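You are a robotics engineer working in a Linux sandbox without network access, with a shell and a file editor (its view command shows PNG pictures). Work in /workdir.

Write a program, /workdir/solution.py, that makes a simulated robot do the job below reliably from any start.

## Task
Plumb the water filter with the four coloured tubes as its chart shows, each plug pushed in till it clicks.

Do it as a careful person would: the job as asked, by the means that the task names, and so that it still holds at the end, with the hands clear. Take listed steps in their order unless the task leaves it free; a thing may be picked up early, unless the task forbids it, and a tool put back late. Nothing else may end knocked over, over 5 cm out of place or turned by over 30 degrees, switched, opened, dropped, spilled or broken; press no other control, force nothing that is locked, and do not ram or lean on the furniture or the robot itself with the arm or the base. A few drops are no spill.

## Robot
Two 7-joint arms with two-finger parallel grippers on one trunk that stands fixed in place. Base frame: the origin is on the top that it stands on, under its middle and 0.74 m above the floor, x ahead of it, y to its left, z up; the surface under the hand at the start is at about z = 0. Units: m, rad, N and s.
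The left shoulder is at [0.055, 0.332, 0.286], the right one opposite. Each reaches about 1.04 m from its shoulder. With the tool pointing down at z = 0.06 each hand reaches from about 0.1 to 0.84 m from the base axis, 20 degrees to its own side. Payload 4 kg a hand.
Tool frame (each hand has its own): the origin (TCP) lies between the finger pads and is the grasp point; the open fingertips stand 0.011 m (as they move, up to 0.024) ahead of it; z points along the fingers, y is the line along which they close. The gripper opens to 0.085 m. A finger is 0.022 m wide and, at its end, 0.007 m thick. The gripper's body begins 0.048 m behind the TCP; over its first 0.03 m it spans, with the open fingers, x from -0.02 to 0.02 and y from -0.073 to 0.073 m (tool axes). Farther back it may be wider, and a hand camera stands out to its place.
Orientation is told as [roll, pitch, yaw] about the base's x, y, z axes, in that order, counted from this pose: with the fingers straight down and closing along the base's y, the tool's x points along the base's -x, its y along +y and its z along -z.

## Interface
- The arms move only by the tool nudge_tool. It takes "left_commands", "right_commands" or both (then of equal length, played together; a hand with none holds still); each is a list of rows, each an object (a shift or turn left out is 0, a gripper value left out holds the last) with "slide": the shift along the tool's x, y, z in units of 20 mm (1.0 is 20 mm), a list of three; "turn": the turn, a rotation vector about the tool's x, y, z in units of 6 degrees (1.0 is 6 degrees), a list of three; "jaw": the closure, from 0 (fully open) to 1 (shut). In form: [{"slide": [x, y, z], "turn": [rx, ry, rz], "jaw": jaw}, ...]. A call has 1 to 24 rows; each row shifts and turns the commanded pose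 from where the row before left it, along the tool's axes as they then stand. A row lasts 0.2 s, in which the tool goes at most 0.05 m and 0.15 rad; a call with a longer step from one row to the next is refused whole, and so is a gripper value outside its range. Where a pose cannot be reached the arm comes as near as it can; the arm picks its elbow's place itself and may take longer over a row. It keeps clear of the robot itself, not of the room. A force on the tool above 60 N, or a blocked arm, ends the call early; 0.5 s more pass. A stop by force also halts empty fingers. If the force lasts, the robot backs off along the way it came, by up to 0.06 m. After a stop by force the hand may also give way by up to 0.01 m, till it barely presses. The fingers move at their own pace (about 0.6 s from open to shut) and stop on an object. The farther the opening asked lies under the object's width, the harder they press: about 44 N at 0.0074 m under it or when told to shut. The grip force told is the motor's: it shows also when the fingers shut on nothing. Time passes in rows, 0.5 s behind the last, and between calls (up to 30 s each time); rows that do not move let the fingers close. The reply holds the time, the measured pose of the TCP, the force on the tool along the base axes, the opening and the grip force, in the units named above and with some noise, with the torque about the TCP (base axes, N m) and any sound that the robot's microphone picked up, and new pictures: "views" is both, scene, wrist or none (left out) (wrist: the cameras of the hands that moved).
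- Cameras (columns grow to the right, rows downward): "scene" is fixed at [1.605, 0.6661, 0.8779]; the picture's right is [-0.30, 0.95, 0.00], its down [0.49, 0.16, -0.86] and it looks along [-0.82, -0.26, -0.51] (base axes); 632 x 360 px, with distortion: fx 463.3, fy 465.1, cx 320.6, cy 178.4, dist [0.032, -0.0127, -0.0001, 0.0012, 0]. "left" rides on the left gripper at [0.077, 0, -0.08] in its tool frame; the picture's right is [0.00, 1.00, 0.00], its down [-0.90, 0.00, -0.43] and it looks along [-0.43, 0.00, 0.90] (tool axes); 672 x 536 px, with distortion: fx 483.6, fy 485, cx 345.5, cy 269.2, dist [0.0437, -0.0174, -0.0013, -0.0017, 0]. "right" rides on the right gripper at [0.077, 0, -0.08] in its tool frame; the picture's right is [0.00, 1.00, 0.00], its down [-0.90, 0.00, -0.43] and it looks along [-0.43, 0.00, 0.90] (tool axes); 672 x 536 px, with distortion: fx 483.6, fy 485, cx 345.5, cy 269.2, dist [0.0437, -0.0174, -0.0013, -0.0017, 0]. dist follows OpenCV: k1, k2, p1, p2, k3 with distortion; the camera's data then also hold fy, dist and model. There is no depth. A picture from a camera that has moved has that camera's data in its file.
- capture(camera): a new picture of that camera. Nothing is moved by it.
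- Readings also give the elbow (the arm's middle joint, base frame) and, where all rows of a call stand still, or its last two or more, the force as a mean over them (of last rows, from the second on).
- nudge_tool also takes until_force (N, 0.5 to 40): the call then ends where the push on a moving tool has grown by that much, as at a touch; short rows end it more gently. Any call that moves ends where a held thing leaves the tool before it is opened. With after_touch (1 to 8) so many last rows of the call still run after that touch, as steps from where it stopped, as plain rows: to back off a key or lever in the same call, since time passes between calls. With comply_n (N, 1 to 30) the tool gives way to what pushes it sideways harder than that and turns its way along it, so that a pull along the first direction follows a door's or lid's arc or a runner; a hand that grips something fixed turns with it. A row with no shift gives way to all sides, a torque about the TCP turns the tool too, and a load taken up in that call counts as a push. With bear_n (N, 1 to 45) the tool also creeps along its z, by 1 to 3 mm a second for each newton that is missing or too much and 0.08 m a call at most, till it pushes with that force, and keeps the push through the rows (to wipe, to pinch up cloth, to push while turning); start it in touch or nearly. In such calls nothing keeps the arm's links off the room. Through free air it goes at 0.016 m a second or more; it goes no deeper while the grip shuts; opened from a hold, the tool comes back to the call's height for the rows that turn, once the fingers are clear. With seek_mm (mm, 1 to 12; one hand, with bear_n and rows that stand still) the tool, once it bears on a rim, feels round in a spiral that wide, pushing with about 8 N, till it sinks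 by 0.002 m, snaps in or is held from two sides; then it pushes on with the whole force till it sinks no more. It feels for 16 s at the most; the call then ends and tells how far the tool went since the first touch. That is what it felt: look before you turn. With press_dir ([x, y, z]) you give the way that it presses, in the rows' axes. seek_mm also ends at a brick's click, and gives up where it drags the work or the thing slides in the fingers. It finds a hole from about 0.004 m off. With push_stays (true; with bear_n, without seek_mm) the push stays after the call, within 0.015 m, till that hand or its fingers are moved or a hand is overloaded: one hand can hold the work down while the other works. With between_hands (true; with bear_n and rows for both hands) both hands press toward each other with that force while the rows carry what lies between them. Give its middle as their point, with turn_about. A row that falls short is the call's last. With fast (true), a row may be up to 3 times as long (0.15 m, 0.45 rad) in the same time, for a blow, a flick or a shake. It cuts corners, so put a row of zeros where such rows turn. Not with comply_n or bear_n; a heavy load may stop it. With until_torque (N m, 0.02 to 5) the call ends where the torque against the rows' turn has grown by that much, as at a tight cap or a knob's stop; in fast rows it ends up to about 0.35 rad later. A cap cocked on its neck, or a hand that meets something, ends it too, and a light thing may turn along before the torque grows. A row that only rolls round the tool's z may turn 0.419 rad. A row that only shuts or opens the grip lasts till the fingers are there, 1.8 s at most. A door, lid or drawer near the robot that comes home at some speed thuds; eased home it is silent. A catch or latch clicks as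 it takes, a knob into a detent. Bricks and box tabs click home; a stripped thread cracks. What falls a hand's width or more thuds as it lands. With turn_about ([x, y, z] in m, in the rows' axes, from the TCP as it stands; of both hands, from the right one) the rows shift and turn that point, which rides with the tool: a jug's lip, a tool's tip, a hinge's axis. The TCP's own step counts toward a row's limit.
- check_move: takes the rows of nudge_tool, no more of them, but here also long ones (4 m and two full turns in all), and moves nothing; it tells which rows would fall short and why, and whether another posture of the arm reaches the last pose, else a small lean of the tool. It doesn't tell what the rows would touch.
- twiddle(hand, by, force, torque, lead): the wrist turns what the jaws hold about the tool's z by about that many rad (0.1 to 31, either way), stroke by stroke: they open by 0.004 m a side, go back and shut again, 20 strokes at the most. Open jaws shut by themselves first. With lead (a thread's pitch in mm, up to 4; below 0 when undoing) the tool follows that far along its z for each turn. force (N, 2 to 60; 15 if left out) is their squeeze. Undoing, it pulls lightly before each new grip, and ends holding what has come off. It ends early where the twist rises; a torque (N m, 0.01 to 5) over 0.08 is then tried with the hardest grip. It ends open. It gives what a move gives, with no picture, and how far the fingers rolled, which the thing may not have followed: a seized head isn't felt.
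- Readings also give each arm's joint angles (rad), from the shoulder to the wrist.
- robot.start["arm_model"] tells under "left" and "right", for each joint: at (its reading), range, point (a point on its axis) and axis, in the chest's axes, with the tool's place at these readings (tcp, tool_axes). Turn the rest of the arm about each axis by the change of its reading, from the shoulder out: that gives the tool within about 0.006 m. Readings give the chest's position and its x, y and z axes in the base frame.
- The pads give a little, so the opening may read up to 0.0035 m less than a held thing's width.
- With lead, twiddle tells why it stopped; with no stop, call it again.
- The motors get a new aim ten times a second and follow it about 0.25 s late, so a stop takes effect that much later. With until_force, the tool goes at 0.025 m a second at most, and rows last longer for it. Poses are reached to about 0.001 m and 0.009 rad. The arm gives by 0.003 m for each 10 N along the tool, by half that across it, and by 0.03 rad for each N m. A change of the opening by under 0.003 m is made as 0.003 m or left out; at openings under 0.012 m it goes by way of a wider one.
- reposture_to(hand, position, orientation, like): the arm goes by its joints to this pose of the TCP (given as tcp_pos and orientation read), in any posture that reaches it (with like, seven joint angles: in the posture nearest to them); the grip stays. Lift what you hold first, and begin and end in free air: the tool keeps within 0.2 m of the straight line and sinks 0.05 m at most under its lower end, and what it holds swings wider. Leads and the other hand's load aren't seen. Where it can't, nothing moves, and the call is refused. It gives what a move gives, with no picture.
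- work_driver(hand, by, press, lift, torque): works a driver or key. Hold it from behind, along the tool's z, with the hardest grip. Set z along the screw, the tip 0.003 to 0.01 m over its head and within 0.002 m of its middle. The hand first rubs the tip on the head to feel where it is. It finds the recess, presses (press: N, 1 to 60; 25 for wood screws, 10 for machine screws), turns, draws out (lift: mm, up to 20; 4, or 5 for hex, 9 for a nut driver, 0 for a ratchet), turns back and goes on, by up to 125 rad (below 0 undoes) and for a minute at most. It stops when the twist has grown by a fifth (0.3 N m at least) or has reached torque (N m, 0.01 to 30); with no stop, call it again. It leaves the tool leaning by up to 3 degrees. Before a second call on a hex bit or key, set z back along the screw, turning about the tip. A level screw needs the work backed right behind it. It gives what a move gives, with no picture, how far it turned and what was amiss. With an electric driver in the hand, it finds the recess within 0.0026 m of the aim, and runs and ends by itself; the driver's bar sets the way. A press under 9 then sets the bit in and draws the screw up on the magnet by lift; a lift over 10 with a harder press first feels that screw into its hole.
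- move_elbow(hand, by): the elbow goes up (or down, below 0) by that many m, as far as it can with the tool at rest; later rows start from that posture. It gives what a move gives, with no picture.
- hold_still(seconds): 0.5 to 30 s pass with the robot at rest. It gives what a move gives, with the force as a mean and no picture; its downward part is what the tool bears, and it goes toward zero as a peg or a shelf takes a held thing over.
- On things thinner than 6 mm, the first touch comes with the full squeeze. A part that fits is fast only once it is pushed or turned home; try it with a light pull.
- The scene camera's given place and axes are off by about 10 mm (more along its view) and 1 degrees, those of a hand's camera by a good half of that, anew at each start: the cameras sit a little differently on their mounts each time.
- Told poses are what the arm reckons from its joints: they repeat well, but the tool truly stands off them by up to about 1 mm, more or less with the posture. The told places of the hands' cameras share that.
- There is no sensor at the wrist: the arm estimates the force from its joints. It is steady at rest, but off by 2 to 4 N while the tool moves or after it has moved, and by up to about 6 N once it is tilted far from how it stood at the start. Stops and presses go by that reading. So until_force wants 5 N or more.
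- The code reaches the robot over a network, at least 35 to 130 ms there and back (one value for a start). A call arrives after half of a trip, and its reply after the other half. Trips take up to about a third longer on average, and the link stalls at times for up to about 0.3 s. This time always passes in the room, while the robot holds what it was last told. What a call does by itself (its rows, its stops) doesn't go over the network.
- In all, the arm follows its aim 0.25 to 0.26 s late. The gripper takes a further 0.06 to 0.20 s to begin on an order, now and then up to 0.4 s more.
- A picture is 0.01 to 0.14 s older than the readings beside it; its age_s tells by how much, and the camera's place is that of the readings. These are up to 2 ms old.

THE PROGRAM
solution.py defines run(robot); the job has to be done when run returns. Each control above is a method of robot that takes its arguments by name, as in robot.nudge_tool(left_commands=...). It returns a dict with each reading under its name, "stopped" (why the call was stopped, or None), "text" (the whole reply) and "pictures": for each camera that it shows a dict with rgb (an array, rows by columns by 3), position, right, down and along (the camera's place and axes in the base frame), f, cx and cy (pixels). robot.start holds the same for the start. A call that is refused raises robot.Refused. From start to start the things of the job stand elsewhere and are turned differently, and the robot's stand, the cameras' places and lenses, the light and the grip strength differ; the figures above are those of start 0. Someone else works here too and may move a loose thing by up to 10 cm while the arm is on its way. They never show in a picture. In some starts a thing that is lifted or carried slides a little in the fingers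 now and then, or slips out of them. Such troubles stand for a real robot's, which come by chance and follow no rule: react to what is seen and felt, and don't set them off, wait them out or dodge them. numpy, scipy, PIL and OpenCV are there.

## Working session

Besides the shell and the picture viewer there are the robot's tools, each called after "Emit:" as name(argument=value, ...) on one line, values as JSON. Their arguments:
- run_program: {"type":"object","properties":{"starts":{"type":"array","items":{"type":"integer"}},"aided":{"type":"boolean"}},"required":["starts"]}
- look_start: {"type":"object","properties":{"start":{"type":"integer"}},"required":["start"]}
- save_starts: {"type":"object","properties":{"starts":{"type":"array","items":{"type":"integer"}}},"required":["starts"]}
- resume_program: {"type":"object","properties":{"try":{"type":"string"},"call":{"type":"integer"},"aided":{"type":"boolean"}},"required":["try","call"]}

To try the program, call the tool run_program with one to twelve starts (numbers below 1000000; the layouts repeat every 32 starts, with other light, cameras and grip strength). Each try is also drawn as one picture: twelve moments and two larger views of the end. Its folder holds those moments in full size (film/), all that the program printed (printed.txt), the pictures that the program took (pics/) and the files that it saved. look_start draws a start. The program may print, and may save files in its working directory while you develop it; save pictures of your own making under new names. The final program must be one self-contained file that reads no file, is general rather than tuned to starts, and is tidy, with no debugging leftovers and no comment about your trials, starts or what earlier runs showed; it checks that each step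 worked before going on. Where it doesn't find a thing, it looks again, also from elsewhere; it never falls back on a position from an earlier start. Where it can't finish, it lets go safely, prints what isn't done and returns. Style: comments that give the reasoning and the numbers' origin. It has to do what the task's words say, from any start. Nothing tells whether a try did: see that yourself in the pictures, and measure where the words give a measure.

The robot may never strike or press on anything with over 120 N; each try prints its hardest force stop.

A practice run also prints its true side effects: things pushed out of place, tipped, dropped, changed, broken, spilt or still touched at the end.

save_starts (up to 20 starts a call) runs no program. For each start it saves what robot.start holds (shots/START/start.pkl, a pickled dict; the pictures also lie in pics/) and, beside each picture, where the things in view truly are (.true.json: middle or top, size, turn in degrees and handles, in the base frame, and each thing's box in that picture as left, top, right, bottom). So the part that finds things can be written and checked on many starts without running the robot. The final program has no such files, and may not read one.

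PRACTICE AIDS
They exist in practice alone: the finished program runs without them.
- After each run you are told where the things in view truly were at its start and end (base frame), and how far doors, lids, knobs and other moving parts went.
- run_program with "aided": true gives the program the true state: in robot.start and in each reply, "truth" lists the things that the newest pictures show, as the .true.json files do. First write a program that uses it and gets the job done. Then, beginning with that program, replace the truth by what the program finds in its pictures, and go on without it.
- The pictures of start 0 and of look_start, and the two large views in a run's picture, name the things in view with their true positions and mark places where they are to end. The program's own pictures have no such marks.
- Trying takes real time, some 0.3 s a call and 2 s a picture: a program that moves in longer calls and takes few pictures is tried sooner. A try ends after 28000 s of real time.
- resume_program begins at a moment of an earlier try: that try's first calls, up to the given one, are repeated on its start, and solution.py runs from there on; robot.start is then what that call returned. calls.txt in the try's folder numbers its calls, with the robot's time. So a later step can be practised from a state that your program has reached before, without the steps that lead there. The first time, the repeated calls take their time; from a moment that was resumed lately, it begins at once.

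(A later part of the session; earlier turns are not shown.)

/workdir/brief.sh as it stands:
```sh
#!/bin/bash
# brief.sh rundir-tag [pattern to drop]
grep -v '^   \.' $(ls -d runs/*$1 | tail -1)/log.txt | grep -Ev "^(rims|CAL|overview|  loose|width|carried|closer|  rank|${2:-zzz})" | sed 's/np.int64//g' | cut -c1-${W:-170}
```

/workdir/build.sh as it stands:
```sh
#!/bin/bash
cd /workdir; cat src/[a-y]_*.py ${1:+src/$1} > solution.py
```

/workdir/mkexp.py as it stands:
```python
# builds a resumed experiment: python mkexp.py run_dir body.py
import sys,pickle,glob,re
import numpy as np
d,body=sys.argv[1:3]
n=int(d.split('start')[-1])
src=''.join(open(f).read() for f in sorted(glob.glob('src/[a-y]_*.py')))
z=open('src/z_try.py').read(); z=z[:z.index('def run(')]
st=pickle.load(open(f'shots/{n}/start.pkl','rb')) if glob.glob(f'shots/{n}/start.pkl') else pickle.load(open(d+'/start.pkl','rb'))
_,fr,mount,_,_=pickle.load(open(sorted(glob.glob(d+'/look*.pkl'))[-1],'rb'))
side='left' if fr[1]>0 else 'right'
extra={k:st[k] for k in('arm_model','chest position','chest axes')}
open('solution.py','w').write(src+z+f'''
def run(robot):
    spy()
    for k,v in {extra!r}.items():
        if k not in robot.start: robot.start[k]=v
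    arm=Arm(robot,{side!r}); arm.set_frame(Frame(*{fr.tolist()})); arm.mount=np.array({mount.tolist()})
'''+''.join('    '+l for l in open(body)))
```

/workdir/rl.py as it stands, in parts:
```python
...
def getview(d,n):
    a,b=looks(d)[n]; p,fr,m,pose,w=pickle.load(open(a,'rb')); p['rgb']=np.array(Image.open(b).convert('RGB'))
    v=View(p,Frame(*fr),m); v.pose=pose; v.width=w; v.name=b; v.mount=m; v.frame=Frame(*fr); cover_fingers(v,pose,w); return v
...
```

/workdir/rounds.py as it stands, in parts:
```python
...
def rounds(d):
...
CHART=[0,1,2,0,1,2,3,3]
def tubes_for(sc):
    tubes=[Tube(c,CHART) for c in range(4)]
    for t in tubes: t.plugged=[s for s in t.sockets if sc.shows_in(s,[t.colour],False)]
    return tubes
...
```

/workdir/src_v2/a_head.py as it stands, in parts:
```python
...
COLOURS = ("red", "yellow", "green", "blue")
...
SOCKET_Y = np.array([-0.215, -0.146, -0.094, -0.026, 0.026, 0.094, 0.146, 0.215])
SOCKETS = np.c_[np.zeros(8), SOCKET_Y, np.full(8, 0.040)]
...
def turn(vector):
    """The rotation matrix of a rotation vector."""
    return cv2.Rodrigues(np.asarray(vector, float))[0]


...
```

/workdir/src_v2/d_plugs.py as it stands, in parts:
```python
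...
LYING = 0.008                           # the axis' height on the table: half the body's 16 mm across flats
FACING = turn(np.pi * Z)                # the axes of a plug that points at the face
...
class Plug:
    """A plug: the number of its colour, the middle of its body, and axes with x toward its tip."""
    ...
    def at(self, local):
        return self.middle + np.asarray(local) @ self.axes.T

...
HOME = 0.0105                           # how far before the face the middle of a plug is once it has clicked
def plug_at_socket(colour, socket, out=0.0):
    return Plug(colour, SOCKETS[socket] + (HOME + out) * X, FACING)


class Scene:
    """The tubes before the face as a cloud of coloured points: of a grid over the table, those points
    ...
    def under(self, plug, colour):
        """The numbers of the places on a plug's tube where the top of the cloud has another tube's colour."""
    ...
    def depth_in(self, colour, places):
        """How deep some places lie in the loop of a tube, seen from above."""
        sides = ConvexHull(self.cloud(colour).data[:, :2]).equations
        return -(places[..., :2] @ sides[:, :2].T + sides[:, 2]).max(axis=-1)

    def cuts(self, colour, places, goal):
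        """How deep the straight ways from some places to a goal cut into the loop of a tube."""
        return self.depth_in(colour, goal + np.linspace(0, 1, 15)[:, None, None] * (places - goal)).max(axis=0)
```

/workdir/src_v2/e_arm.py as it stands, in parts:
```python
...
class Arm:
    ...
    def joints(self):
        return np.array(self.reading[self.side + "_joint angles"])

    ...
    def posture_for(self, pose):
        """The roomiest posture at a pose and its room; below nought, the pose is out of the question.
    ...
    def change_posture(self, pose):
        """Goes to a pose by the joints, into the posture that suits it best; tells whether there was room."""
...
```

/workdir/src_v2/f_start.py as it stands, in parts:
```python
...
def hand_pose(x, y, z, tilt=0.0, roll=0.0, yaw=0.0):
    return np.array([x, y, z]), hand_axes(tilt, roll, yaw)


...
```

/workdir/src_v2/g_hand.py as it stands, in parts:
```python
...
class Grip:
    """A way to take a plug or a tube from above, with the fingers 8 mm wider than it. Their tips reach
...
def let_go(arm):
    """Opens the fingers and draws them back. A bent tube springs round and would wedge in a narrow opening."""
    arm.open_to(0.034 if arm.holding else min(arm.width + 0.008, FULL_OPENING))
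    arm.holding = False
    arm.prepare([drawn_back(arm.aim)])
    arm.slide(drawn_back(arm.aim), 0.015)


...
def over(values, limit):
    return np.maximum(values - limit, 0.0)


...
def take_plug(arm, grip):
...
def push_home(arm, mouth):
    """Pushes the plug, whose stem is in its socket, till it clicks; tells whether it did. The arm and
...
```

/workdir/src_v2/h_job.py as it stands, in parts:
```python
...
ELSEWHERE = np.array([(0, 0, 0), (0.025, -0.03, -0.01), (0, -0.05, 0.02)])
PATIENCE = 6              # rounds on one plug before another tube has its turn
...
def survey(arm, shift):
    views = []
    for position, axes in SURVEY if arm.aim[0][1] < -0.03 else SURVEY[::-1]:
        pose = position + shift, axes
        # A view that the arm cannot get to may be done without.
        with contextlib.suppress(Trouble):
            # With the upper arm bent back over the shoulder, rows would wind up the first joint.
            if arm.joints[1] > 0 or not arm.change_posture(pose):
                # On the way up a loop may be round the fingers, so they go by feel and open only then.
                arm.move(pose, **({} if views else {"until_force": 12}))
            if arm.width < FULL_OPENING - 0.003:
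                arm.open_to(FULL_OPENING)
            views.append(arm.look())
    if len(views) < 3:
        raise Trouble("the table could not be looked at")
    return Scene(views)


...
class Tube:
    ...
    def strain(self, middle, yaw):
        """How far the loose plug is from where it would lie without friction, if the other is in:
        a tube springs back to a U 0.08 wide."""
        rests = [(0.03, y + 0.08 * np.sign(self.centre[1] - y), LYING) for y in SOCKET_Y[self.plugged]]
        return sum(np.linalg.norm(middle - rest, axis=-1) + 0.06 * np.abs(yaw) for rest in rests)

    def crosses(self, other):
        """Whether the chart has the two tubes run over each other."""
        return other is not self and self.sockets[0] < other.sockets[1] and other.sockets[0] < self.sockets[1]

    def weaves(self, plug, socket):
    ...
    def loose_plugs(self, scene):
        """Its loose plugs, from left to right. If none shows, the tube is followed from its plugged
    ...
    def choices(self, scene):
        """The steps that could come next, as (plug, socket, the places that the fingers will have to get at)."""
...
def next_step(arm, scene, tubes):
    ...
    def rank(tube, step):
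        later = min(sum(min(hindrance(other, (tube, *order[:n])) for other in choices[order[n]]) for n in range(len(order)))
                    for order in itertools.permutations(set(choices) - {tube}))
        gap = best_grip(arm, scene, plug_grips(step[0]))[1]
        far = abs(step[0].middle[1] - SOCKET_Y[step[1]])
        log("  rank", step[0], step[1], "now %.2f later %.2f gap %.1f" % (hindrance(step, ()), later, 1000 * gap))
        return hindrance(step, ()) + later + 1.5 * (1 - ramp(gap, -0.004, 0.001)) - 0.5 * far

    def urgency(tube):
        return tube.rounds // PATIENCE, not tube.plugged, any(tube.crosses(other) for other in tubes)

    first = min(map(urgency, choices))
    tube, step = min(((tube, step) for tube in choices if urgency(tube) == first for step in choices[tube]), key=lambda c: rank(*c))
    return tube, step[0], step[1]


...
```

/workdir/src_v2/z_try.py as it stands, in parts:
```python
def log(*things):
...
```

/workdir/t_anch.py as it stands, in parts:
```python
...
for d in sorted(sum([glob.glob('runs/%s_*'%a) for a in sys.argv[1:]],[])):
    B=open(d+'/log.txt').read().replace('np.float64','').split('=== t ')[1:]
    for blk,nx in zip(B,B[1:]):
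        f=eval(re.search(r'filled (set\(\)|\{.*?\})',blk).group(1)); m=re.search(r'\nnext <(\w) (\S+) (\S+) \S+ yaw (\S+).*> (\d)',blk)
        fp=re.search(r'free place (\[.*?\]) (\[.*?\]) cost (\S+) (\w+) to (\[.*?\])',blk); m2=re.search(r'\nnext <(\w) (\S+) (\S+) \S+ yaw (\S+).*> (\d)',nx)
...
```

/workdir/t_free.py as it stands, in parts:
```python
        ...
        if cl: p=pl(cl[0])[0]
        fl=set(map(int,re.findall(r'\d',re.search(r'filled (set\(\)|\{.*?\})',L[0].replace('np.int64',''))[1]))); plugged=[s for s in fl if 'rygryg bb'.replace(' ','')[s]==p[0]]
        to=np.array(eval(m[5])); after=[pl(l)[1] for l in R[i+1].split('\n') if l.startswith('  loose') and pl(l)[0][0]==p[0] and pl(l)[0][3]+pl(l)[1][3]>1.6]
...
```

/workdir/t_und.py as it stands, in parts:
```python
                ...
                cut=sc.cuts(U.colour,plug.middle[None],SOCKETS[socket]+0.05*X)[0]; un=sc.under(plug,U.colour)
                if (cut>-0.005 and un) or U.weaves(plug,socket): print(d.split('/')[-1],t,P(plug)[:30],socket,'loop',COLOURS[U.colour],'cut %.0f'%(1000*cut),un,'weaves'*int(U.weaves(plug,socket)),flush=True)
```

View /workdir/v/a.png

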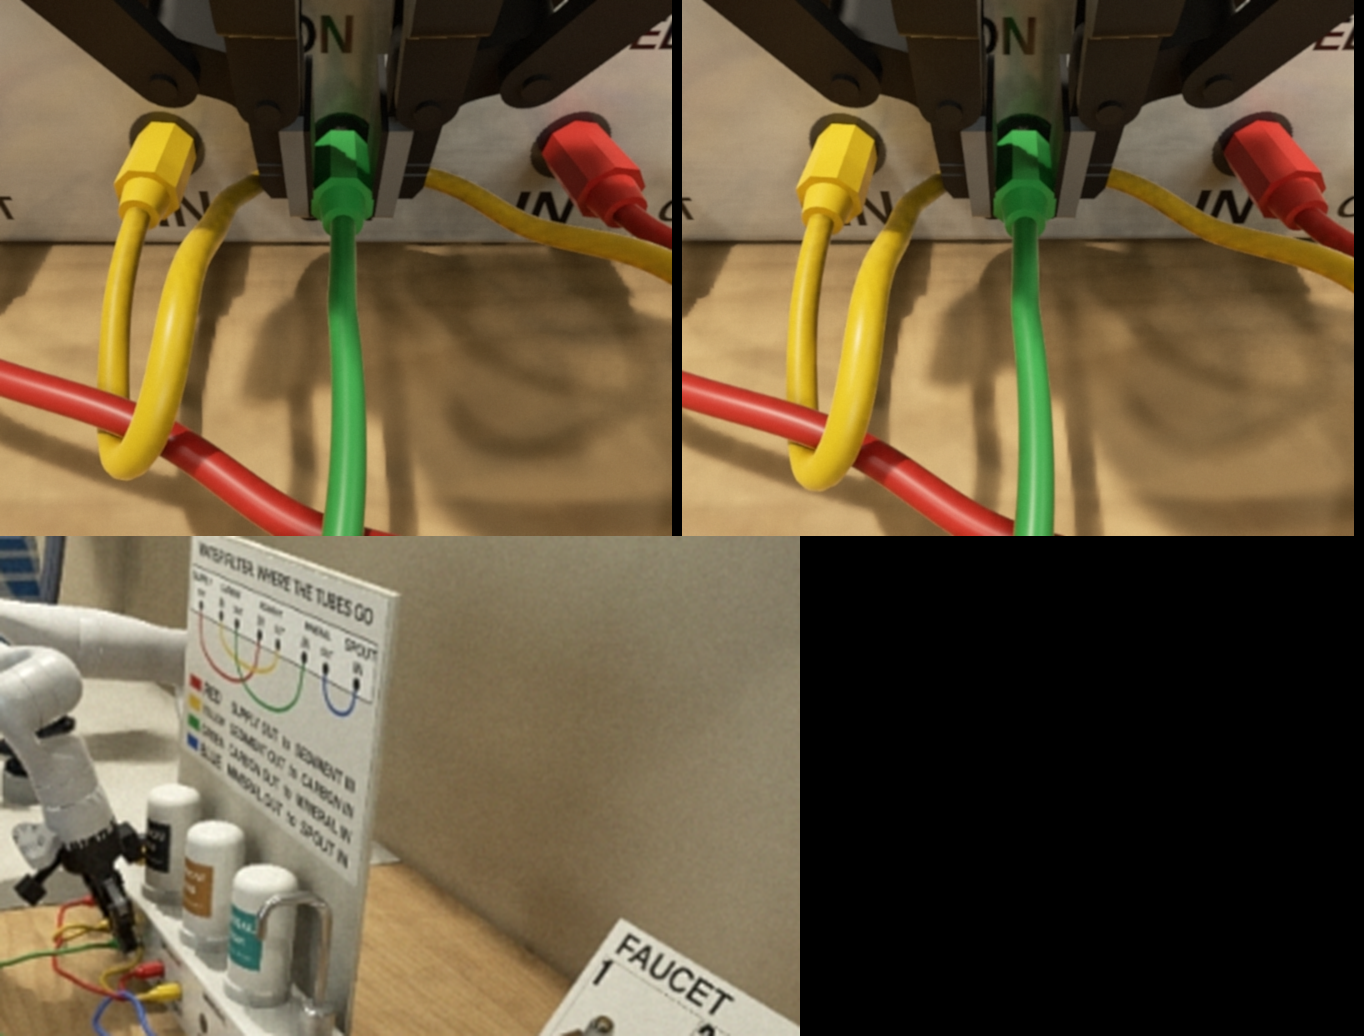

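```bash
cd /workdir && cat > e1.py <<'E'
plug = plug_at_socket(2, 2, 0.0045)
take_plug(arm, Grip(plug, back=0.008))
print(push_home(arm, plug.at((HOME + 0.0045) * X)))
let_go(arm)
E
python mkexp.py runs/028_start139 e1.py; ./brief.sh 028_start139 'before|down short|touch|push|$' | sed 's/np.float64//g; s/filled {.*//' | head -48; python rounds.py 028_start139 60 120 180 290
```

```text
=== t 46.6 filled set() home 
next <b 126.7 51.5 9.7 yaw -1.0 pitch -2.4 m0.98> 7
grip (20, 0, False) sink 3.4 gap 3.8 
SEEK depth 13.7 [-13.65, 0.17, -1.27] stopped in row 2 (left hand): it sank and bears again, or is held from two sides; the commanded pose is now the measured one
seated <b 12.7 214.7 39.9 yaw 0.2 pitch 0.4 m0.92> [0.05, -0.13, -0.1]
=== t 124.7 
next <b 112.6 2.9 8.9 yaw 53.8 pitch -1.6 m0.99> 6
grip (20, 0, False) sink 3.4 gap 3.4 
=== t 187.2 
next <y 72.1 -148.3 8.4 yaw -3.5 pitch 1.0 m1.00> 4
grip (20, 0, False) sink 3.5 gap 3.8 
=== t 242.1 
next <y 94.0 -148.0 9.1 yaw 44.8 pitch -5.3 m0.99> 1
grip (20, 7, False) sink 4.1 gap 4.1 
=== t 295.3 
next <r 85.7 92.7 7.5 yaw 67.7 pitch -3.9 m0.99> 0
FREE gap -1000.0
handle <r 123.8 168.8 16.4 yaw 55.0 pitch -13.7 m0.00> 0.006 (0, 12, False) sink 6.3 gap 3.1
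free place [-41.44, 10.01, 0.0] [0.0, -0.0, -15.0] cost 0.418 False to [49.03, 106.71, 7.5]
=== t 334.1 
next <r 59.7 100.4 9.2 yaw 78.4 pitch -3.5 m0.81> 0
FREE gap -1000.0
handle <r 96.3 186.1 28.4 yaw 47.4 pitch -11.5 m0.00> 0.006 (0, 12, False) sink 6.3 gap 2.7
free place [23.45, -18.26, 0.0] [-0.0, 0.0, 45.0] cost 0.370 False to [125.15, 85.35, 9.21]
=== t 374.6 
next <r 133.3 82.6 8.2 yaw 116.2 pitch -0.3 m0.93> 0
FREE gap -1000.0
handle <r 133.3 82.6 8.2 yaw 116.2 pitch -0.3 m0.93> 0.016 (18, 0, True) sink 3.9 gap 3.5
free place [-34.82, -150.31, 0.0] [-0.0, 0.0, -45.0] cost 0.292 False to [106.2, -52.73, 8.19]
=== t 426.0 
next <r 164.6 -53.4 7.6 yaw 74.4 pitch 1.7 m0.84> 0
FREE gap -7.6
handle <r 179.2 0.9 5.4 yaw 76.3 pitch -3.0 m0.00> 0.006 (0, 0, False) sink 3.8 gap 3.8
free place [-80.48, -9.74, 0.0] [0.0, 0.0, -30.0] cost 0.142 False to [77.13, -50.05, 8.01]
=== t 479.0 
next <r 77.5 -28.3 18.9 yaw 45.3 pitch -3.7 m0.93> 0
grip (20, 14, False) sink 6.4 gap 0.1 woven
=== t 537.1 
next <r 53.3 -18.6 10.1 yaw 63.4 pitch -8.1 m1.00> 3
grip (20, 14, False) sink 4.2 gap 3.9 
=== t 588.1 
next <g 54.1 155.1 8.0 yaw -13.0 pitch -2.0 m0.99> 2
TRAP blue [0]
handle <g 114.5 141.1 4.6 yaw -13.5 pitch 4.6 m0.00> 0.006 (0, 0, False) sink 2.7 gap 3.7
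free place [110.0, -130.0, 0.0] [0.0, 0.0, 0.0] cost 0.210 False to [154.91, 39.54, 8.0]
=== t 640.9 
next <g 165.8 31.6 8.7 yaw -20.6 pitch -4.7 m1.00> 2
grip (20, 0, False) sink 4.8 gap 4.1 
60 [26, 28, 30, 32, 34] [37, 44, 62] 33038
120 [77, 79, 81, 83, 85] [90, 99] 30503
180 [114, 116, 118, 120, 122] [125, 132] 34407
290 [177, 179, 181, 183, 185] [188] 34691
```

Emit:
resume_program(try="028_start139", call=427)

```text
start 139: the program ran to its end; ended at 738 s after 13 calls; force stops 0; side effects: none; picture: runs/031_start139/film.png
truly, at the start (base frame, m): red tube middle [0.672, 0.386, 0.006]; red tube plug middle [0.579, 0.461, 0.008], turned 32.0 degrees; red tube plug middle [0.647, 0.503, 0.008], turned 32.0 degrees; yellow tube middle [0.508, 0.208, 0.004]; yellow tube plug middle [0.404, 0.266, 0.008], turned 41.0 degrees; yellow tube plug middle [0.464, 0.319, 0.008], turned 41.0 degrees; green tube middle [0.762, 0.473, 0.004]; green tube plug middle [0.666, 0.546, 0.008], turned 33.0 degrees; green tube plug middle [0.733, 0.59, 0.008], turned 33.0 degrees; blue tube middle [0.694, 0.313, 0.004]; blue tube plug middle [0.586, 0.366, 0.008], turned 44.0 degrees; blue tube plug middle [0.644, 0.422, 0.008], turned 44.0 degrees
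truly, at the end (base frame, m): red tube middle [0.525, 0.361, 0.042]; red tube plug middle [0.509, 0.449, 0.04], turned -132.0 degrees; red tube plug middle [0.375, 0.315, 0.04], turned -133.0 degrees; yellow tube middle [0.497, 0.381, 0.04]; yellow tube plug middle [0.423, 0.363, 0.04], turned 45.0 degrees; yellow tube plug middle [0.544, 0.484, 0.04], turned 43.0 degrees; green tube middle [0.602, 0.324, 0.02]; green tube plug middle [0.464, 0.396, 0.041], turned 44.0 degrees; green tube plug middle [0.711, 0.437, 0.009], turned -27.0 degrees; blue tube middle [0.651, 0.499, 0.04]; blue tube plug middle [0.629, 0.569, 0.04], turned 42.0 degrees; blue tube plug middle [0.679, 0.617, 0.04], turned 43.0 degrees
False
```

View /workdir/v/a.png

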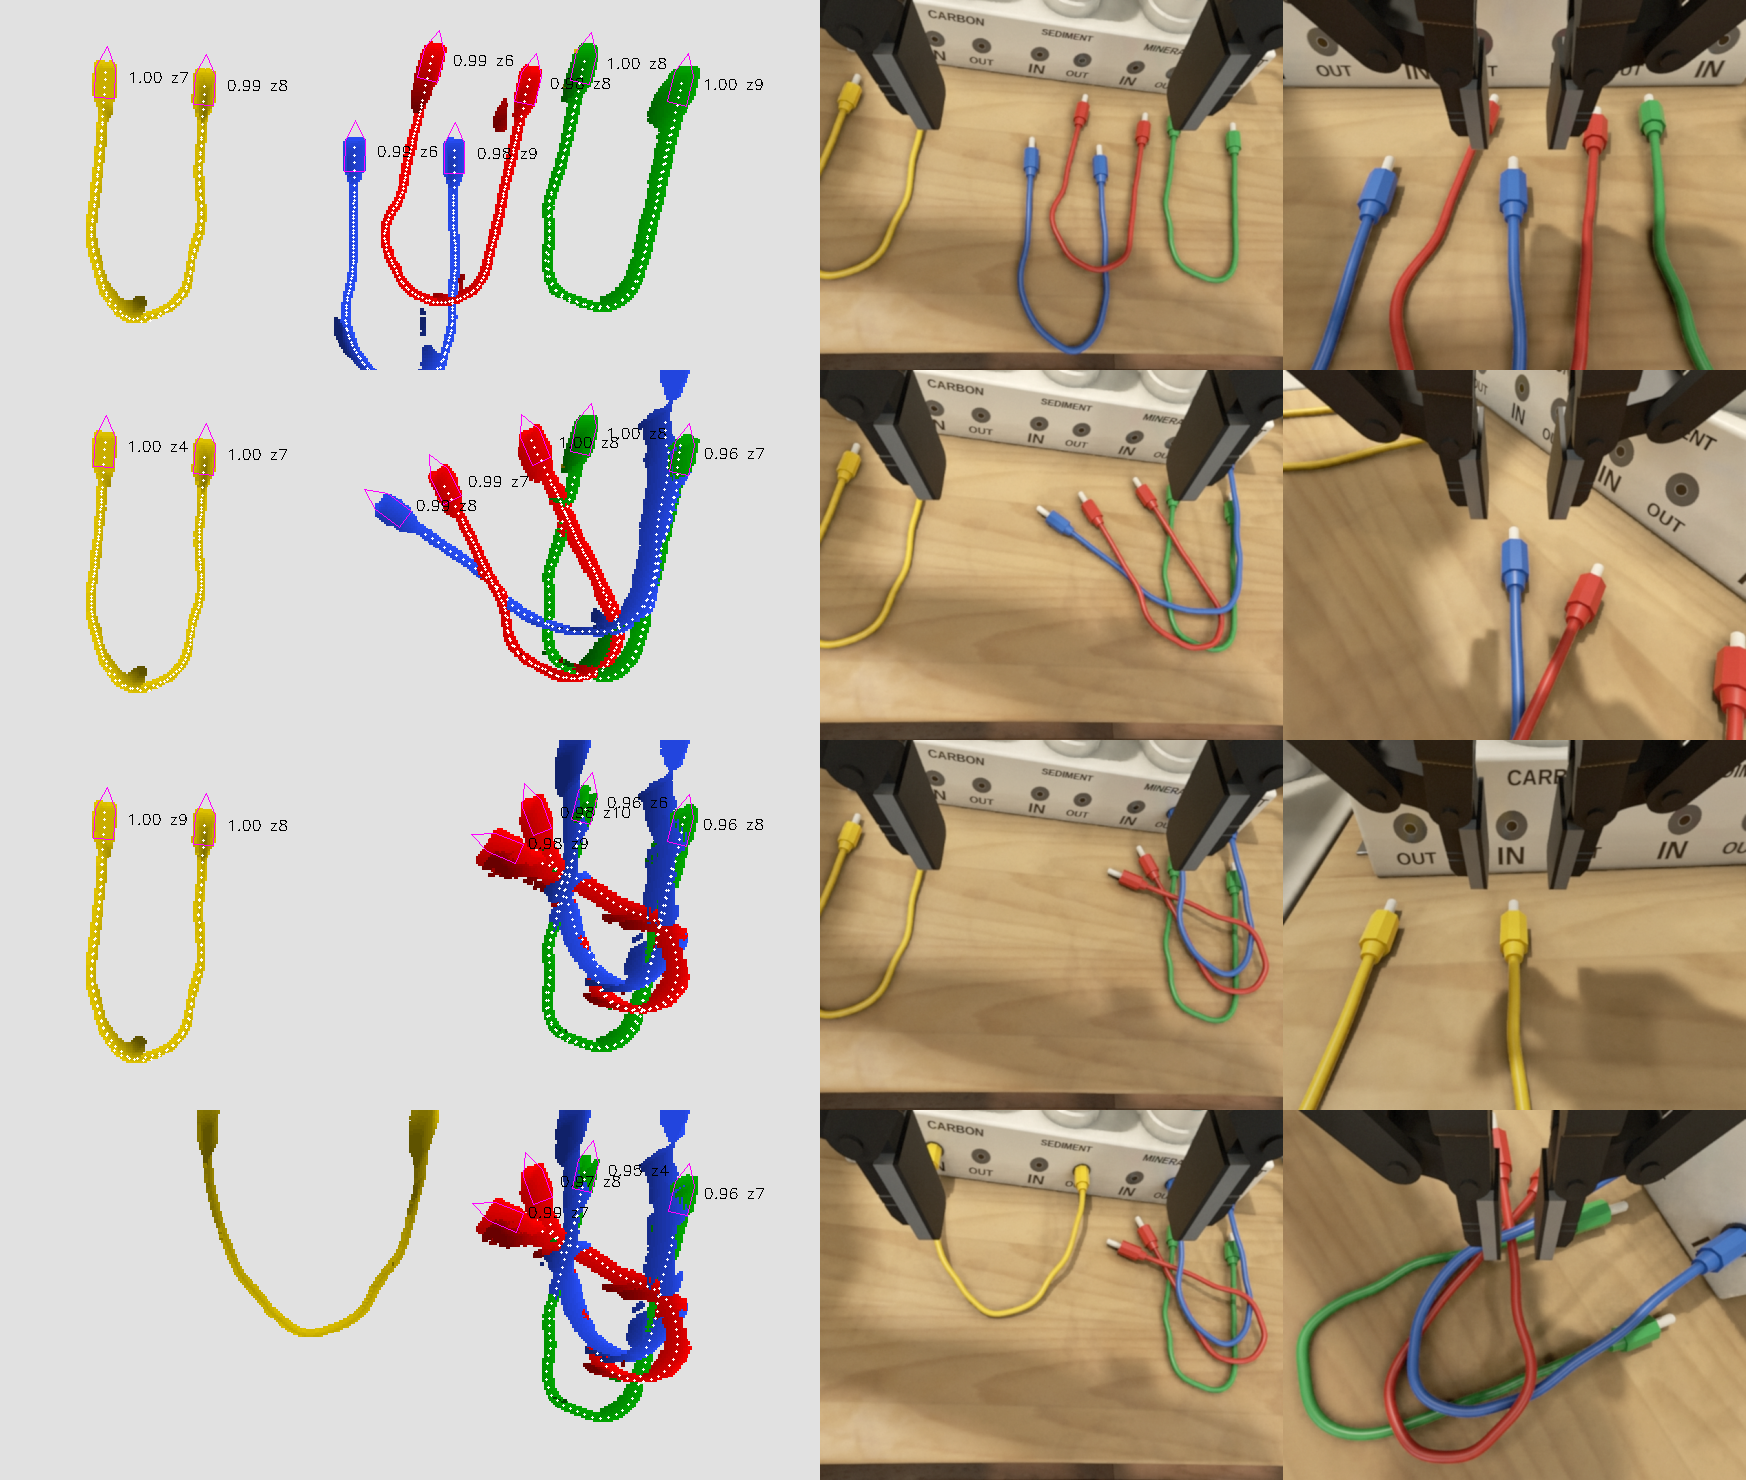

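```bash
cd /workdir && ./build.sh z_try.py; cut -c1-150 runs/031_start139/log.txt | tail -12; cat > t_top.py <<'E'
from rounds import *
import glob
for d in sorted(sum([glob.glob('runs/%s_*'%a) for a in sys.argv[1:]],[]),key=lambda d:int(d.split('start')[1])%32):
    t,ns,_=rounds(d)[0]; sc=Scene([getview(d,n) for n in ns]); out=[]; pos=[]
    for tube in tubes_for(sc):
        for i,p in enumerate(tube.loose_plugs(sc)):
            pos.append('%s(%.0f,%.0f)'%(COLOURS[tube.colour][0],*(1000*p.middle[:2])))
            for c in range(4):
                if c!=tube.colour and (u:=sc.under(p,c)): out.append('%s%d under %s %s'%(COLOURS[tube.colour][0],i,COLOURS[c][0],u))
    n=int(d.split('start')[1]); print(n%32,n,' '.join(pos),out,flush=True)
E
timeout 560 python t_top.py 023 027 028
```

```text
width 0.0155
   . 4 t729 rows1 p [29.3, -94.3, 56.8] off [4.0, -0.1, 1.1] [0.1, -0.0, -0.1] F [5.4, 0.5, 2.6] w 0.0155 q [0.76, 1.4, 1.61, 1.72, -1.05, 1.52, 1.74]
   . 5 t730 rows2 p [29.1, -94.5, 57.0] off [7.8, -0.4, 1.3] [0.2, -0.5, -0.3] F [12.3, 0.3, 1.3] w 0.0155 q [0.76, 1.4, 1.61, 1.73, -1.06, 1.51, 1.75
   . 6 t731 rows2 p [28.9, -94.6, 57.2] off [11.6, -0.5, 1.5] [0.2, -0.9, -0.6] F [19.4, 0.1, 2.3] w 0.0155 q [0.76, 1.39, 1.6, 1.74, -1.06, 1.51, 1.7
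   . 7 t732 rows2 p [28.4, -94.7, 56.9] off [13.9, -0.6, 4.7] [0.3, -1.3, -0.6] F [23.6, 0.5, 6.8] w 0.0155 q [0.77, 1.4, 1.6, 1.73, -1.05, 1.5, 1.75]
   . 8 t732 rows2 p [28.5, -94.5, 55.5] off [13.7, -0.4, 6.4] [0.4, -1.3, -0.4] F [22.3, 0.4, 11.6] w 0.0155 q [0.77, 1.42, 1.61, 1.7, -1.04, 1.53, 1.
   . 9 t734 rows2 p [27.3, -94.8, 57.5] off [14.4, -0.7, 0.8] [0.2, -1.4, -0.8] F [25.7, 2.5, 0.4] w 0.0155 q [0.76, 1.39, 1.61, 1.75, -1.07, 1.5, 1.7
   . 10 t734 rows2 p [26.0, -94.6, 58.2] off [12.9, -0.4, -3.0] [0.1, -1.5, -0.6] F [24.8, 1.9, -9.7] w 0.0155 q [0.75, 1.36, 1.6, 1.79, -1.1, 1.49, 1
push [] ahead 15.2 [24.82, 1.89, -9.7]
   . 11 t736 rows3 p [26.2, -94.4, 58.0] off [0.1, 0.1, -0.2] [0.0, 0.2, 0.1] F [1.5, 0.6, -1.3] w 0.0155 q [0.75, 1.36, 1.6, 1.78, -1.09, 1.48, 1.81]
   . 12 t737 rows1 p [25.7, -94.2, 58.0] off [-0.4, 0.4, -0.2] [0.0, 0.1, 0.1] F [0.4, 1.7, -0.4] w 0.0333 q [0.75, 1.36, 1.6, 1.79, -1.09, 1.48, 1.81
   . 13 t738 rows3 p [37.1, -95.1, 96.6] off [0.4, -0.3, -0.1] [0.0, 0.0, 0.2] F [-1.1, 0.6, -1.0] w 0.0337 q [0.76, 1.3, 1.65, 1.73, -1.03, 1.54, 1.7
0 96 r(132,28) r(101,102) y(94,-226) y(72,-149) g(124,165) g(113,244) b(130,-100) b(114,-22) []
1 97 r(106,-52) r(130,29) y(70,-249) y(64,-169) g(120,75) g(132,154) b(111,-125) b(69,-39) ['r0 under b [14, 15, 40, 41, 44, 45, 46, 47, 48, 49, 50]', 'r1 under b [6, 7, 8, 9, 10, 11, 12, 13, 16, 17, 43, 44]']
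2 98 r(95,28) r(68,102) y(152,-222) y(145,-142) g(144,138) g(142,219) b(48,-128) b(48,-48) ['r0 under g [34, 35, 36, 38, 39, 46, 47, 48, 49]', 'r1 under g [8, 9, 10, 11, 18, 19, 21, 22, 23]']
3 99 r(74,36) r(104,110) y(170,-137) y(153,-58) g(73,161) g(78,240) b(82,-133) b(88,-53) ['y0 under b [8]', 'y1 under b [6, 7]']
4 100 r(66,42) r(60,121) y(97,-227) y(83,-149) g(58,175) g(55,256) b(107,-96) b(87,-18) []
5 101 r(124,17) r(125,97) y(153,-236) y(159,-157) g(204,80) g(174,159) b(59,-98) b(94,-26) ['r0 under g [33, 34, 35, 36, 37, 38, 39, 42, 43, 44]', 'r1 under g [13, 14, 15, 16, 18, 19, 20, 21, 22, 23, 24]', 'b0 under y [14, 15, 16, 17, 18, 19, 20, 21, 22]', 'b1 under y [36, 37, 38, 39, 40, 41, 42, 43, 44]']
6 102 r(48,24) r(76,98) y(57,-247) y(56,-167) g(178,68) g(191,147) b(56,-107) b(66,-27) ['g0 under r [0, 1, 2, 3]']
7 103 r(125,-57) r(119,12) y(105,-227) y(134,-152) g(81,175) g(106,251) b(69,-106) b(67,-25) ['b1 under r [28]']
8 104 r(125,22) r(114,101) y(123,-216) y(163,-147) g(93,175) g(48,241) b(60,-137) b(42,-59) []
9 105 r(89,27) r(78,106) y(94,-272) y(96,-192) g(110,173) g(117,253) b(64,-122) b(56,-42) []
10 106 r(124,-68) r(121,12) y(143,-226) y(169,-150) g(55,114) g(36,192) b(50,-69) b(50,11) ['r0 under b [7, 8, 9, 48, 49, 50, 56, 57, 58, 59, 60, 61, 62]', 'r1 under b [0, 1, 2, 7, 8, 9, 48, 49, 50]']
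11 107 r(53,32) r(70,110) y(65,-229) y(72,-149) g(54,154) g(70,233) b(125,-29) b(126,51) ['b0 under r [44]', 'b1 under r [13, 14]']
11 139 r(52,33) r(71,110) y(66,-228) y(72,-148) g(54,155) g(71,232) b(125,-28) b(127,52) ['b0 under r [44]', 'b1 under r [13, 14]']
12 108 r(111,24) r(87,100) y(128,-234) y(136,-154) g(100,173) g(107,253) b(64,-135) b(50,-56) []
13 109 r(76,22) r(93,100) y(140,-140) y(149,-83) g(58,157) g(80,234) b(29,-146) b(57,-71) ['y0 under b [9]']
14 110 r(63,46) r(51,126) y(179,-143) y(174,-63) g(103,168) g(99,248) b(63,-152) b(67,-73) ['y0 under b [3, 4]', 'b0 under y [25]', 'b1 under y [33]']
15 111 r(113,35) r(88,111) y(159,-168) y(160,-87) g(183,73) g(168,172) b(69,-126) b(88,-48) ['r1 under g [37, 38]', 'g0 under r [9]', 'b0 under y [13, 14, 15, 16, 17, 18, 19, 20, 21, 22, 23, 38]', 'b1 under y [19, 20, 35, 36, 37, 38, 39, 40, 41, 42, 43, 44, 45]']
16 112 r(79,12) r(65,90) y(62,-249) y(34,-175) g(208,58) g(197,139) b(124,-107) b(115,-28) ['r0 under g [18]', 'r1 under g [18, 32, 33, 39, 40]']
17 113 r(116,140) r(143,147) y(154,-212) y(162,-132) g(83,193) g(125,260) b(68,-18) b(52,61) ['r0 under g [53, 54, 55, 56, 61, 62, 63]', 'r1 under g [1, 2, 3, 4]', 'b0 under r [18, 19, 31, 32, 33, 34, 46]', 'b1 under r [11, 12, 25, 26, 27, 39]']
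18 114 r(47,9) r(33,89) y(112,-239) y(137,-163) g(73,194) g(105,268) b(112,-7) b(106,70) ['r0 under b [29]', 'r1 under b [29]']
19 115 r(99,26) r(95,106) y(81,-268) y(77,-188) g(87,71) g(104,151) b(94,-98) b(86,-18) ['r1 under g [26, 27]', 'g1 under r [30]']
20 116 r(34,40) r(67,113) y(46,-227) y(65,-150) g(94,181) g(78,259) b(54,-87) b(85,-14) []
21 117 r(100,25) r(91,104) y(145,-152) y(148,-85) g(144,156) g(105,226) b(75,-136) b(85,-57) []
22 118 r(122,20) r(111,119) y(57,-247) y(59,-168) g(49,136) g(95,202) b(111,-99) b(114,-18) ['r0 under g [48, 49, 50]', 'r1 under g [8, 9]', 'g0 under r [38, 39, 40]', 'g1 under r [18, 19, 20]']
23 151 r(105,25) r(92,95) y(46,-225) y(77,-151) g(85,193) g(147,252) b(89,-15) b(95,66) ['r0 under g [33, 34, 35, 49]', 'r0 under b [21]', 'r1 under g [8, 23, 24]', 'r1 under b [36, 37]', 'g0 under r [16, 17]', 'g1 under r [41, 42, 43]']
23 119 r(106,24) r(94,93) y(46,-226) y(77,-152) g(87,192) g(149,250) b(89,-16) b(96,65) ['r0 under g [33, 34, 35, 36, 49]', 'r0 under b [21]', 'r1 under g [8, 22, 23, 24]', 'r1 under b [36, 37]', 'g0 under r [15, 16, 17, 30]', 'g1 under r [41, 42, 43]', 'b0 under r [34]']
23 183 r(106,24) r(93,93) y(46,-225) y(77,-151) g(86,192) g(148,250) b(89,-15) b(96,65) ['r0 under g [33, 34, 35, 49]', 'r0 under b [21]', 'r1 under g [8, 22, 23, 24]', 'r1 under b [36, 37]', 'g0 under r [15, 16, 17, 30]', 'g1 under r [41, 42, 43]']
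24 120 r(134,-47) r(144,15) y(67,-258) y(100,-185) g(83,188) g(52,260) b(74,-121) b(45,-46) ['b0 under r [20, 21, 36, 37, 38, 39, 40, 41, 42]', 'b1 under r [16, 17, 18, 19, 20, 21, 22, 23, 37]']
25 121 r(88,30) r(87,71) y(79,-241) y(75,-163) g(52,187) g(90,257) b(39,-101) b(67,-26) []
25 153 r(87,30) r(87,71) y(80,-242) y(75,-164) g(52,187) g(90,257) b(40,-102) b(66,-27) []
26 122 r(126,41) r(102,118) y(124,-231) y(109,-152) g(52,205) g(23,284) b(65,-105) b(64,-25) []
27 123 r(88,42) r(84,122) y(170,-155) y(156,-48) g(58,156) g(60,236) b(63,-108) b(43,-30) ['b0 under y [25]', 'b1 under y [32, 33]']
28 124 r(119,49) r(82,110) y(103,-227) y(63,-159) g(66,256) g(71,285) b(141,-77) b(128,-11) []
29 125 r(94,24) r(100,104) y(56,-242) y(50,-162) g(100,166) g(89,246) b(83,-110) b(96,-31) []
30 126 r(97,29) r(54,96) y(114,-242) y(147,-170) g(77,192) g(30,259) b(57,-124) b(31,-48) []
31 127 r(71,21) r(43,98) y(105,-157) y(151,-75) g(173,163) g(125,225) b(55,-105) b(60,-25) ['b0 under y [20]', 'b1 under y [37]']
```

```bash
cd /workdir && cat > t_pin.py <<'E'
from rounds import *
import glob,re
for d in sorted(sum([glob.glob('runs/%s_*'%a) for a in sys.argv[1:]],[]),key=lambda d:int(d.split('start')[1])%32):
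    R=rounds(d); B=open(d+'/log.txt').read().replace('np.int64','').split('=== t ')[1:]
    for (t,ns,_),blk in zip(R,B):
        m=re.search(r'\nnext <(\w) (\S+) (\S+) (\S+) yaw (\S+).*> (\d)',blk)
        if not m: continue
        f=eval(re.search(r'filled (set\(\)|\{.*?\})',blk).group(1))
        c='rygb'.index(m.group(1)); loose=[k for k in range(4) if k!=c and not all(s in f for s in range(8) if CHART[s]==k)]
        if not loose: continue
        try: sc=Scene([getview(d,n) for n in ns])
        except Exception as e: print(d,t,e); continue
        p=Plug(c,np.array([float(m.group(i)) for i in(2,3,4)])/1000,turn(np.radians(float(m.group(5)))*Z)@FACING); s=int(m.group(6))
        for k in loose:
            if (u:=sc.under(p,k)):
                cut=sc.cuts(k,p.middle[None],SOCKETS[s])[0]
                if cut>-0.02: print(int(d.split('start')[1])%32,d[5:],t,m.group(1),(1000*p.middle[:2]).round(),'->',s,'under',COLOURS[k],u[:6],'cut %.0f'%(1000*cut),'depth %.0f'%(1000*sc.depth_in(k,p.middle)),'grip' if '\ngrip' in blk else 'free',flush=True)
E
(timeout 570 python t_pin.py 023 028 > /tmp/p1.txt 2>&1 &  timeout 570 python t_pin.py 027 > /tmp/p2.txt 2>&1; wait); cat /tmp/p1.txt /tmp/p2.txt
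```

```text
1 023_start97 147.1 b [135. -27.] -> 6 under red [0, 1, 2] cut -3 depth -14 grip
11 023_start107 47.3 b [126.  51.] -> 7 under red [13, 14] cut 44 depth 44 grip
11 023_start107 102.8 b [110.   2.] -> 6 under red [15, 16, 17] cut 0 depth -38 grip
11 023_start107 340.2 r [ 57. 182.] -> 0 under green [9, 10, 11, 12, 13, 14] cut -7 depth -7 free
11 028_start139 46.6 b [127.  52.] -> 7 under red [13, 14] cut 44 depth 44 grip
11 028_start139 124.7 b [113.   3.] -> 6 under red [9, 10, 11, 12, 13] cut 3 depth -37 grip
15 023_start111 178.2 r [100.  82.] -> 0 under yellow [19, 50, 51, 52, 53] cut -16 depth -16 grip
15 023_start111 238.1 r [144.  56.] -> 3 under green [11, 12, 13, 14] cut -12 depth -12 grip
15 023_start111 284.8 y [128. 150.] -> 1 under green [36, 37, 38, 39, 41, 46] cut -20 depth -20 free
15 023_start111 377.1 y [101. -58.] -> 1 under green [1, 2, 3, 4, 5, 6] cut 2 depth 2 free
19 028_start115 404.9 r [107.  30.] -> 3 under green [8, 9, 10, 11, 12] cut 18 depth 18 free
19 028_start115 447.4 r [ 79. -12.] -> 3 under green [7, 8, 9, 10, 11, 12] cut 18 depth 18 free
20 028_start116 121.5 b [111.  12.] -> 6 under red [11] cut 38 depth -42 grip
23 023_start151 93.5 b [84. 76.] -> 7 under red [0] cut 4 depth 4 free
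23 023_start151 186.9 b [104.   4.] -> 6 under red [0, 1] cut -5 depth -21 grip
23 023_start151 382.9 r [102.  64.] -> 3 under green [13, 14, 15] cut -7 depth -7 free
23 023_start151 421.3 r [58. 61.] -> 3 under green [15] cut -15 depth -15 free
23 023_start119 152.3 b [96.  4.] -> 6 under red [1, 2] cut -13 depth -30 grip
23 023_start119 366.3 r [106.  66.] -> 3 under green [13, 14, 15] cut -7 depth -7 free
23 023_start119 407.7 r [59. 58.] -> 3 under green [14, 15] cut -14 depth -14 free
25 028_start153 128.5 b [98.  6.] -> 6 under red [2] cut 10 depth -3 free
29 028_start125 218.4 b [ 96. -12.] -> 6 under red [0, 1] cut -6 depth -28 grip
3 027_start99 126.1 b [125.  -6.] -> 6 under red [10] cut 18 depth -10 grip
5 027_start101 118.9 b [124.  -6.] -> 6 under red [0] cut -5 depth -17 free
5 027_start101 446.6 r [218.  42.] -> 3 under green [4, 5] cut 46 depth 46 grip
6 027_start102 116.8 b [104.  -7.] -> 6 under red [11, 12, 13, 14, 16] cut 35 depth -40 grip
7 027_start103 284.1 r [131. 121.] -> 0 under green [42] cut -16 depth -16 grip
8 027_start104 146.4 b [118.   0.] -> 6 under red [2] cut -18 depth -37 grip
10 027_start106 125.1 b [ 98. -14.] -> 6 under red [2, 3, 4] cut -12 depth -12 grip
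23 027_start183 111.1 b [106.   4.] -> 6 under red [0] cut -1 depth -14 grip
23 027_start183 379.4 r [122.  78.] -> 3 under green [16] cut -4 depth -4 free
23 027_start183 423.4 r [74. 54.] -> 3 under green [15, 16, 17] cut -6 depth -6 free
```

```bash
cd /workdir && python - <<'E'
import re
s=open('src/h_job.py').read()
s=s.replace('''            # With the upper arm bent back over the shoulder, rows would wind up the first joint.
            if arm.joints[1] > 0 or not arm.change_posture(pose):
''','''            # With the upper arm bent back over the shoulder or the wrist flipped, rows would wind up the joints.
            askew = arm.joints[1] < 0 or (views and arm.joints[5] < 0)
            if not (askew and arm.change_posture(pose)):
''')
s=s.replace('''        """How far the loose plug is from where it would lie without friction, if the other is in:
        a tube springs back to a U 0.08 wide."""
        rests = [(0.03, y + 0.08 * np.sign(self.centre[1] - y), LYING) for y in SOCKET_Y[self.plugged]]
        return sum(np.linalg.norm(middle - rest, axis=-1) + 0.06 * np.abs(yaw) for rest in rests)
''','''        """How far the loose plug is from where it would lie without friction, if the other is in:
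        a tube springs back to a U 0.08 wide. The farther out the plug lies, the wider that U gapes,
        and friction does not hold it any narrower."""
        if not self.plugged:
            return 0.0
        socket_y = SOCKET_Y[self.plugged[0]]
        out, width = middle[..., 0], (middle[..., 1] - socket_y) * np.sign(self.centre[1] - socket_y)
        return np.hypot(out - 0.03, width - 0.08) + 0.06 * np.abs(yaw) + 4 * over(0.045 + 0.5 * out, width)
''')
s=s.replace('''    first = min(map(urgency, choices))
    tube, step = min(((tube, step) for tube in choices if urgency(tube) == first for step in choices[tube]), key=lambda c: rank(*c))
    return tube, step[0], step[1]
''','''    def best_of(candidates):
        tube, step = min(((tube, step) for tube in candidates for step in choices[tube]), key=lambda choice: rank(*choice))
        return tube, step[0], step[1]

    first = min(map(urgency, choices))
    tube, plug, socket = best_of(tube for tube in choices if urgency(tube) == first)
    # A plug that is lifted out of a loose tube which lies on its own would hook that one, so the upper goes first.
    upper = [other for other in choices if other is not tube and not tube.plugged and other.rounds < PATIENCE
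             and scene.depth_in(other.colour, plug.middle) > 0.015 and scene.under(plug, other.colour)]
    return best_of(upper) if upper else (tube, plug, socket)
''')
open('src/h_job.py','w').write(s)
E
cat t_dec.py; grep -n . runs/028_start126/calls.txt | sed -n '258,264p'; cat > e1.py <<'E'
arm.wrist_middle = arm.posture_for(hand_pose(0.1, 0.0, 0.1, 20))[0][6]
survey(arm, ELSEWHERE[0])
print(arm.joints)
E
./build.sh z_try.py; timeout 300 python t_dec.py 028_start139 46; timeout 300 python t_dec.py 028_start115 596 633 677 718 756 800
```

```text
# offline decisions on a saved round: python t_dec.py TAG t ...
from rounds import *
import fake
exec(open('src/z_try.py').read().split('def spy')[0].replace('''    with open("log.txt", "a") as f:\n        f.write(''','    (str(things[:1]).count("  loose") or not things) or print(('). replace(' + "\\n")','))'),fake.__dict__)
class Done(Exception): pass
def setup(tag,t):
    d=rundir(tag); _,ns,after=min(rounds(d),key=lambda r:abs(r[0]-float(t))); vs=[getview(d,n) for n in ns]
    r=Fake(int(tag.split('start')[-1])%32); r.st['text']=''; r.st['stopped']=None; r.frame=vs[0].frame
    arms=[Arm(r,x) for x in('left','right')]; [a.set_frame(r.frame) for a in arms]; arm=get_ready(arms); arm.doubt=0
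    return d,arm,Scene(vs),[getview(d,n) for n in after]
def stop(*a): raise Done()
if __name__=='__main__':
  tag=None
  for t in sys.argv[1:]:
    if 'start' in t: tag=t; continue
    t,_,rr=t.partition(':')
    d,arm,sc,after=setup(tag,t); t0=time.time(); tubes=tubes_for(sc)
    for x in tubes: x.rounds=int(rr or 0)
    tube,plug,socket=next_step(arm,sc,tubes); print('==>',tag,t,P(plug),socket,'%.1f s'%(time.time()-t0))
    fake.look_closer=lambda a,s,p,g:p; fake.hover=lambda a,g:(after or sc.views)[0]; fake.take=stop; fake.plug_in=stop
    try: fetch(arm,sc,Step(sc,tubes,tube,plug,socket))
    except Done: pass
    except Trouble as e: print('TROUBLE',e)
    print('%.1f s'%(time.time()-t0))
258:258 453.5 s capture
259:259 459.8 s nudge_tool
260:260 462.2 s nudge_tool
261:261 462.3 s capture
262:262 469.7 s nudge_tool
263:263 471.1 s nudge_tool
264:264 471.2 s capture
  rank <b 126.7 51.5 9.7 yaw -1.0 pitch -2.4 m0.98> 7 now 0.00 later 4.84 gap 4.4
  rank <r 52.3 32.7 6.8 yaw -13.2 pitch -2.4 m0.99> 0 now 0.00 later 5.00 gap 3.0
==> 028_start139 46 <r 52.3 32.7 6.8 yaw -13.2 pitch -2.4 m0.99> 0 4.4 s
grip (20, 0, False) sink 2.7 gap 3.0 
4.5 s
  rank <g 27.9 27.6 7.2 yaw -4.6 pitch -1.7 m1.00> 2 now 1.00 later 0.00 gap -10.9
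==> 028_start115 596 <g 27.9 27.6 7.2 yaw -4.6 pitch -1.7 m1.00> 2 0.4 s
FREE gap -10.9
handle <g 143.9 21.6 3.0 yaw 12.4 pitch -1.1 m0.00> 0.006 (0, 0, False) sink 1.8 gap 3.1
free place [0.19, -60.28, 0.0] [0.0, 0.0, 45.0] cost 0.151 False to [55.6, -80.75, 7.19]
1.1 s
  rank <g 89.1 -31.1 8.0 yaw 31.6 pitch -0.0 m0.97> 2 now 1.01 later 0.00 gap -3.1
==> 028_start115 633 <g 89.1 -31.1 8.0 yaw 31.6 pitch -0.0 m0.97> 2 0.6 s
FREE gap -3.1
handle <g 158.3 9.0 3.0 yaw 25.8 pitch 2.2 m0.00> 0.006 (0, 0, False) sink 1.6 gap 3.4
free place [0.08, -0.44, 0.0] [0.0, -0.0, -30.0] cost 0.177 True to [84.98, -11.69, 8.02]
1.4 s
  rank <g 88.6 3.6 8.0 yaw 26.6 pitch -0.5 m1.00> 2 now 1.20 later 0.00 gap -10.8
==> 028_start115 677 <g 88.6 3.6 8.0 yaw 26.6 pitch -0.5 m1.00> 2 0.5 s
FREE gap -10.8
handle <g 133.2 26.1 3.0 yaw 26.5 pitch 2.3 m0.00> 0.006 (0, 0, False) sink 1.6 gap 4.5
free place [-40.0, -100.0, 0.0] [0.0, 0.0, 0.0] cost 0.181 False to [53.55, -81.05, 8.03]
1.3 s
  rank <g 54.8 31.8 7.5 yaw 4.8 pitch -1.7 m1.00> 2 now 1.00 later 0.00 gap -10.6
==> 028_start115 718 <g 54.8 31.8 7.5 yaw 4.8 pitch -1.7 m1.00> 2 0.6 s
FREE gap -10.6
handle <g 116.5 37.3 3.0 yaw 4.4 pitch 0.8 m0.00> 0.006 (0, 0, False) sink 1.8 gap 3.5
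free place [0.0, -130.0, 0.0] [0.0, 0.0, 0.0] cost 0.175 False to [54.52, -80.04, 7.53]
1.5 s
  rank <g 112.2 -7.7 8.6 yaw 40.4 pitch -0.7 m1.00> 2 now 1.38 later 0.00 gap -8.3
==> 028_start115 756 <g 112.2 -7.7 8.6 yaw 40.4 pitch -0.7 m1.00> 2 0.6 s
FREE gap -8.3
handle <g 141.5 16.6 4.7 yaw 39.9 pitch 2.0 m0.00> 0.006 (0, 0, False) sink 3.3 gap 3.8
free place [-59.84, -100.34, 0.0] [-0.0, 0.0, -30.0] cost 0.197 False to [53.19, -77.74, 8.6]
1.4 s
  rank <g 42.4 30.3 6.9 yaw -1.5 pitch -0.2 m1.00> 2 now 1.00 later 0.00 gap -10.9
==> 028_start115 800 <g 42.4 30.3 6.9 yaw -1.5 pitch -0.2 m1.00> 2 0.4 s
FREE gap -10.9
handle <g 146.0 23.1 3.0 yaw -5.2 pitch 0.4 m0.00> 0.006 (0, 0, False) sink 1.9 gap 3.7
free place [9.98, -9.91, 0.0] [-0.0, -0.0, 30.0] cost 0.158 True to [57.12, -3.7, 6.89]
1.2 s
```

Emit:
save_starts(starts=[126,115])

```text
shots/126: start.pkl, pics/000_scene.true.json, pics/000_right.true.json, pics/000_left.true.json
shots/115: start.pkl, pics/000_scene.true.json, pics/000_right.true.json, pics/000_left.true.json
```

```bash
cd /workdir && python mkexp.py runs/028_start126 e1.py
```

```text
(no output)
```

Emit:
resume_program(try="028_start126", call=261)

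```text
start 126: the program ran to its end; ended at 498 s after 16 calls; force stops 0; side effects: none; picture: runs/033_start126/film.png
truly, at the start (base frame, m): red tube middle [0.724, 0.439, 0.004]; red tube plug middle [0.606, 0.423, 0.008], turned 78.0 degrees; red tube plug middle [0.623, 0.502, 0.008], turned 78.0 degrees; yellow tube middle [0.505, 0.133, 0.004]; yellow tube plug middle [0.428, 0.225, 0.008], turned 20.0 degrees; yellow tube plug middle [0.503, 0.252, 0.008], turned 20.0 degrees; green tube middle [0.825, 0.572, 0.004]; green tube plug middle [0.707, 0.554, 0.008], turned 80.0 degrees; green tube plug middle [0.721, 0.632, 0.008], turned 80.0 degrees; blue tube middle [0.588, 0.331, 0.004]; blue tube plug middle [0.469, 0.346, 0.008], turned 63.0 degrees; blue tube plug middle [0.505, 0.417, 0.008], turned 63.0 degrees
truly, at the end (base frame, m): red tube middle [0.726, 0.446, 0.004]; red tube plug middle [0.608, 0.427, 0.008], turned 80.0 degrees; red tube plug middle [0.622, 0.501, 0.008], turned 81.0 degrees; yellow tube middle [0.559, 0.349, 0.023]; yellow tube plug middle [0.423, 0.363, 0.04], turned 45.0 degrees; yellow tube plug middle [0.545, 0.485, 0.04], turned 45.0 degrees; green tube middle [0.825, 0.572, 0.004]; green tube plug middle [0.707, 0.554, 0.008], turned 80.0 degrees; green tube plug middle [0.721, 0.632, 0.008], turned 80.0 degrees; blue tube middle [0.733, 0.516, 0.025]; blue tube plug middle [0.63, 0.57, 0.04], turned 45.0 degrees; blue tube plug middle [0.678, 0.618, 0.04], turned 44.0 degrees
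[ 0.293  0.182  0.199  1.874 -0.211  0.937  0.796]
```

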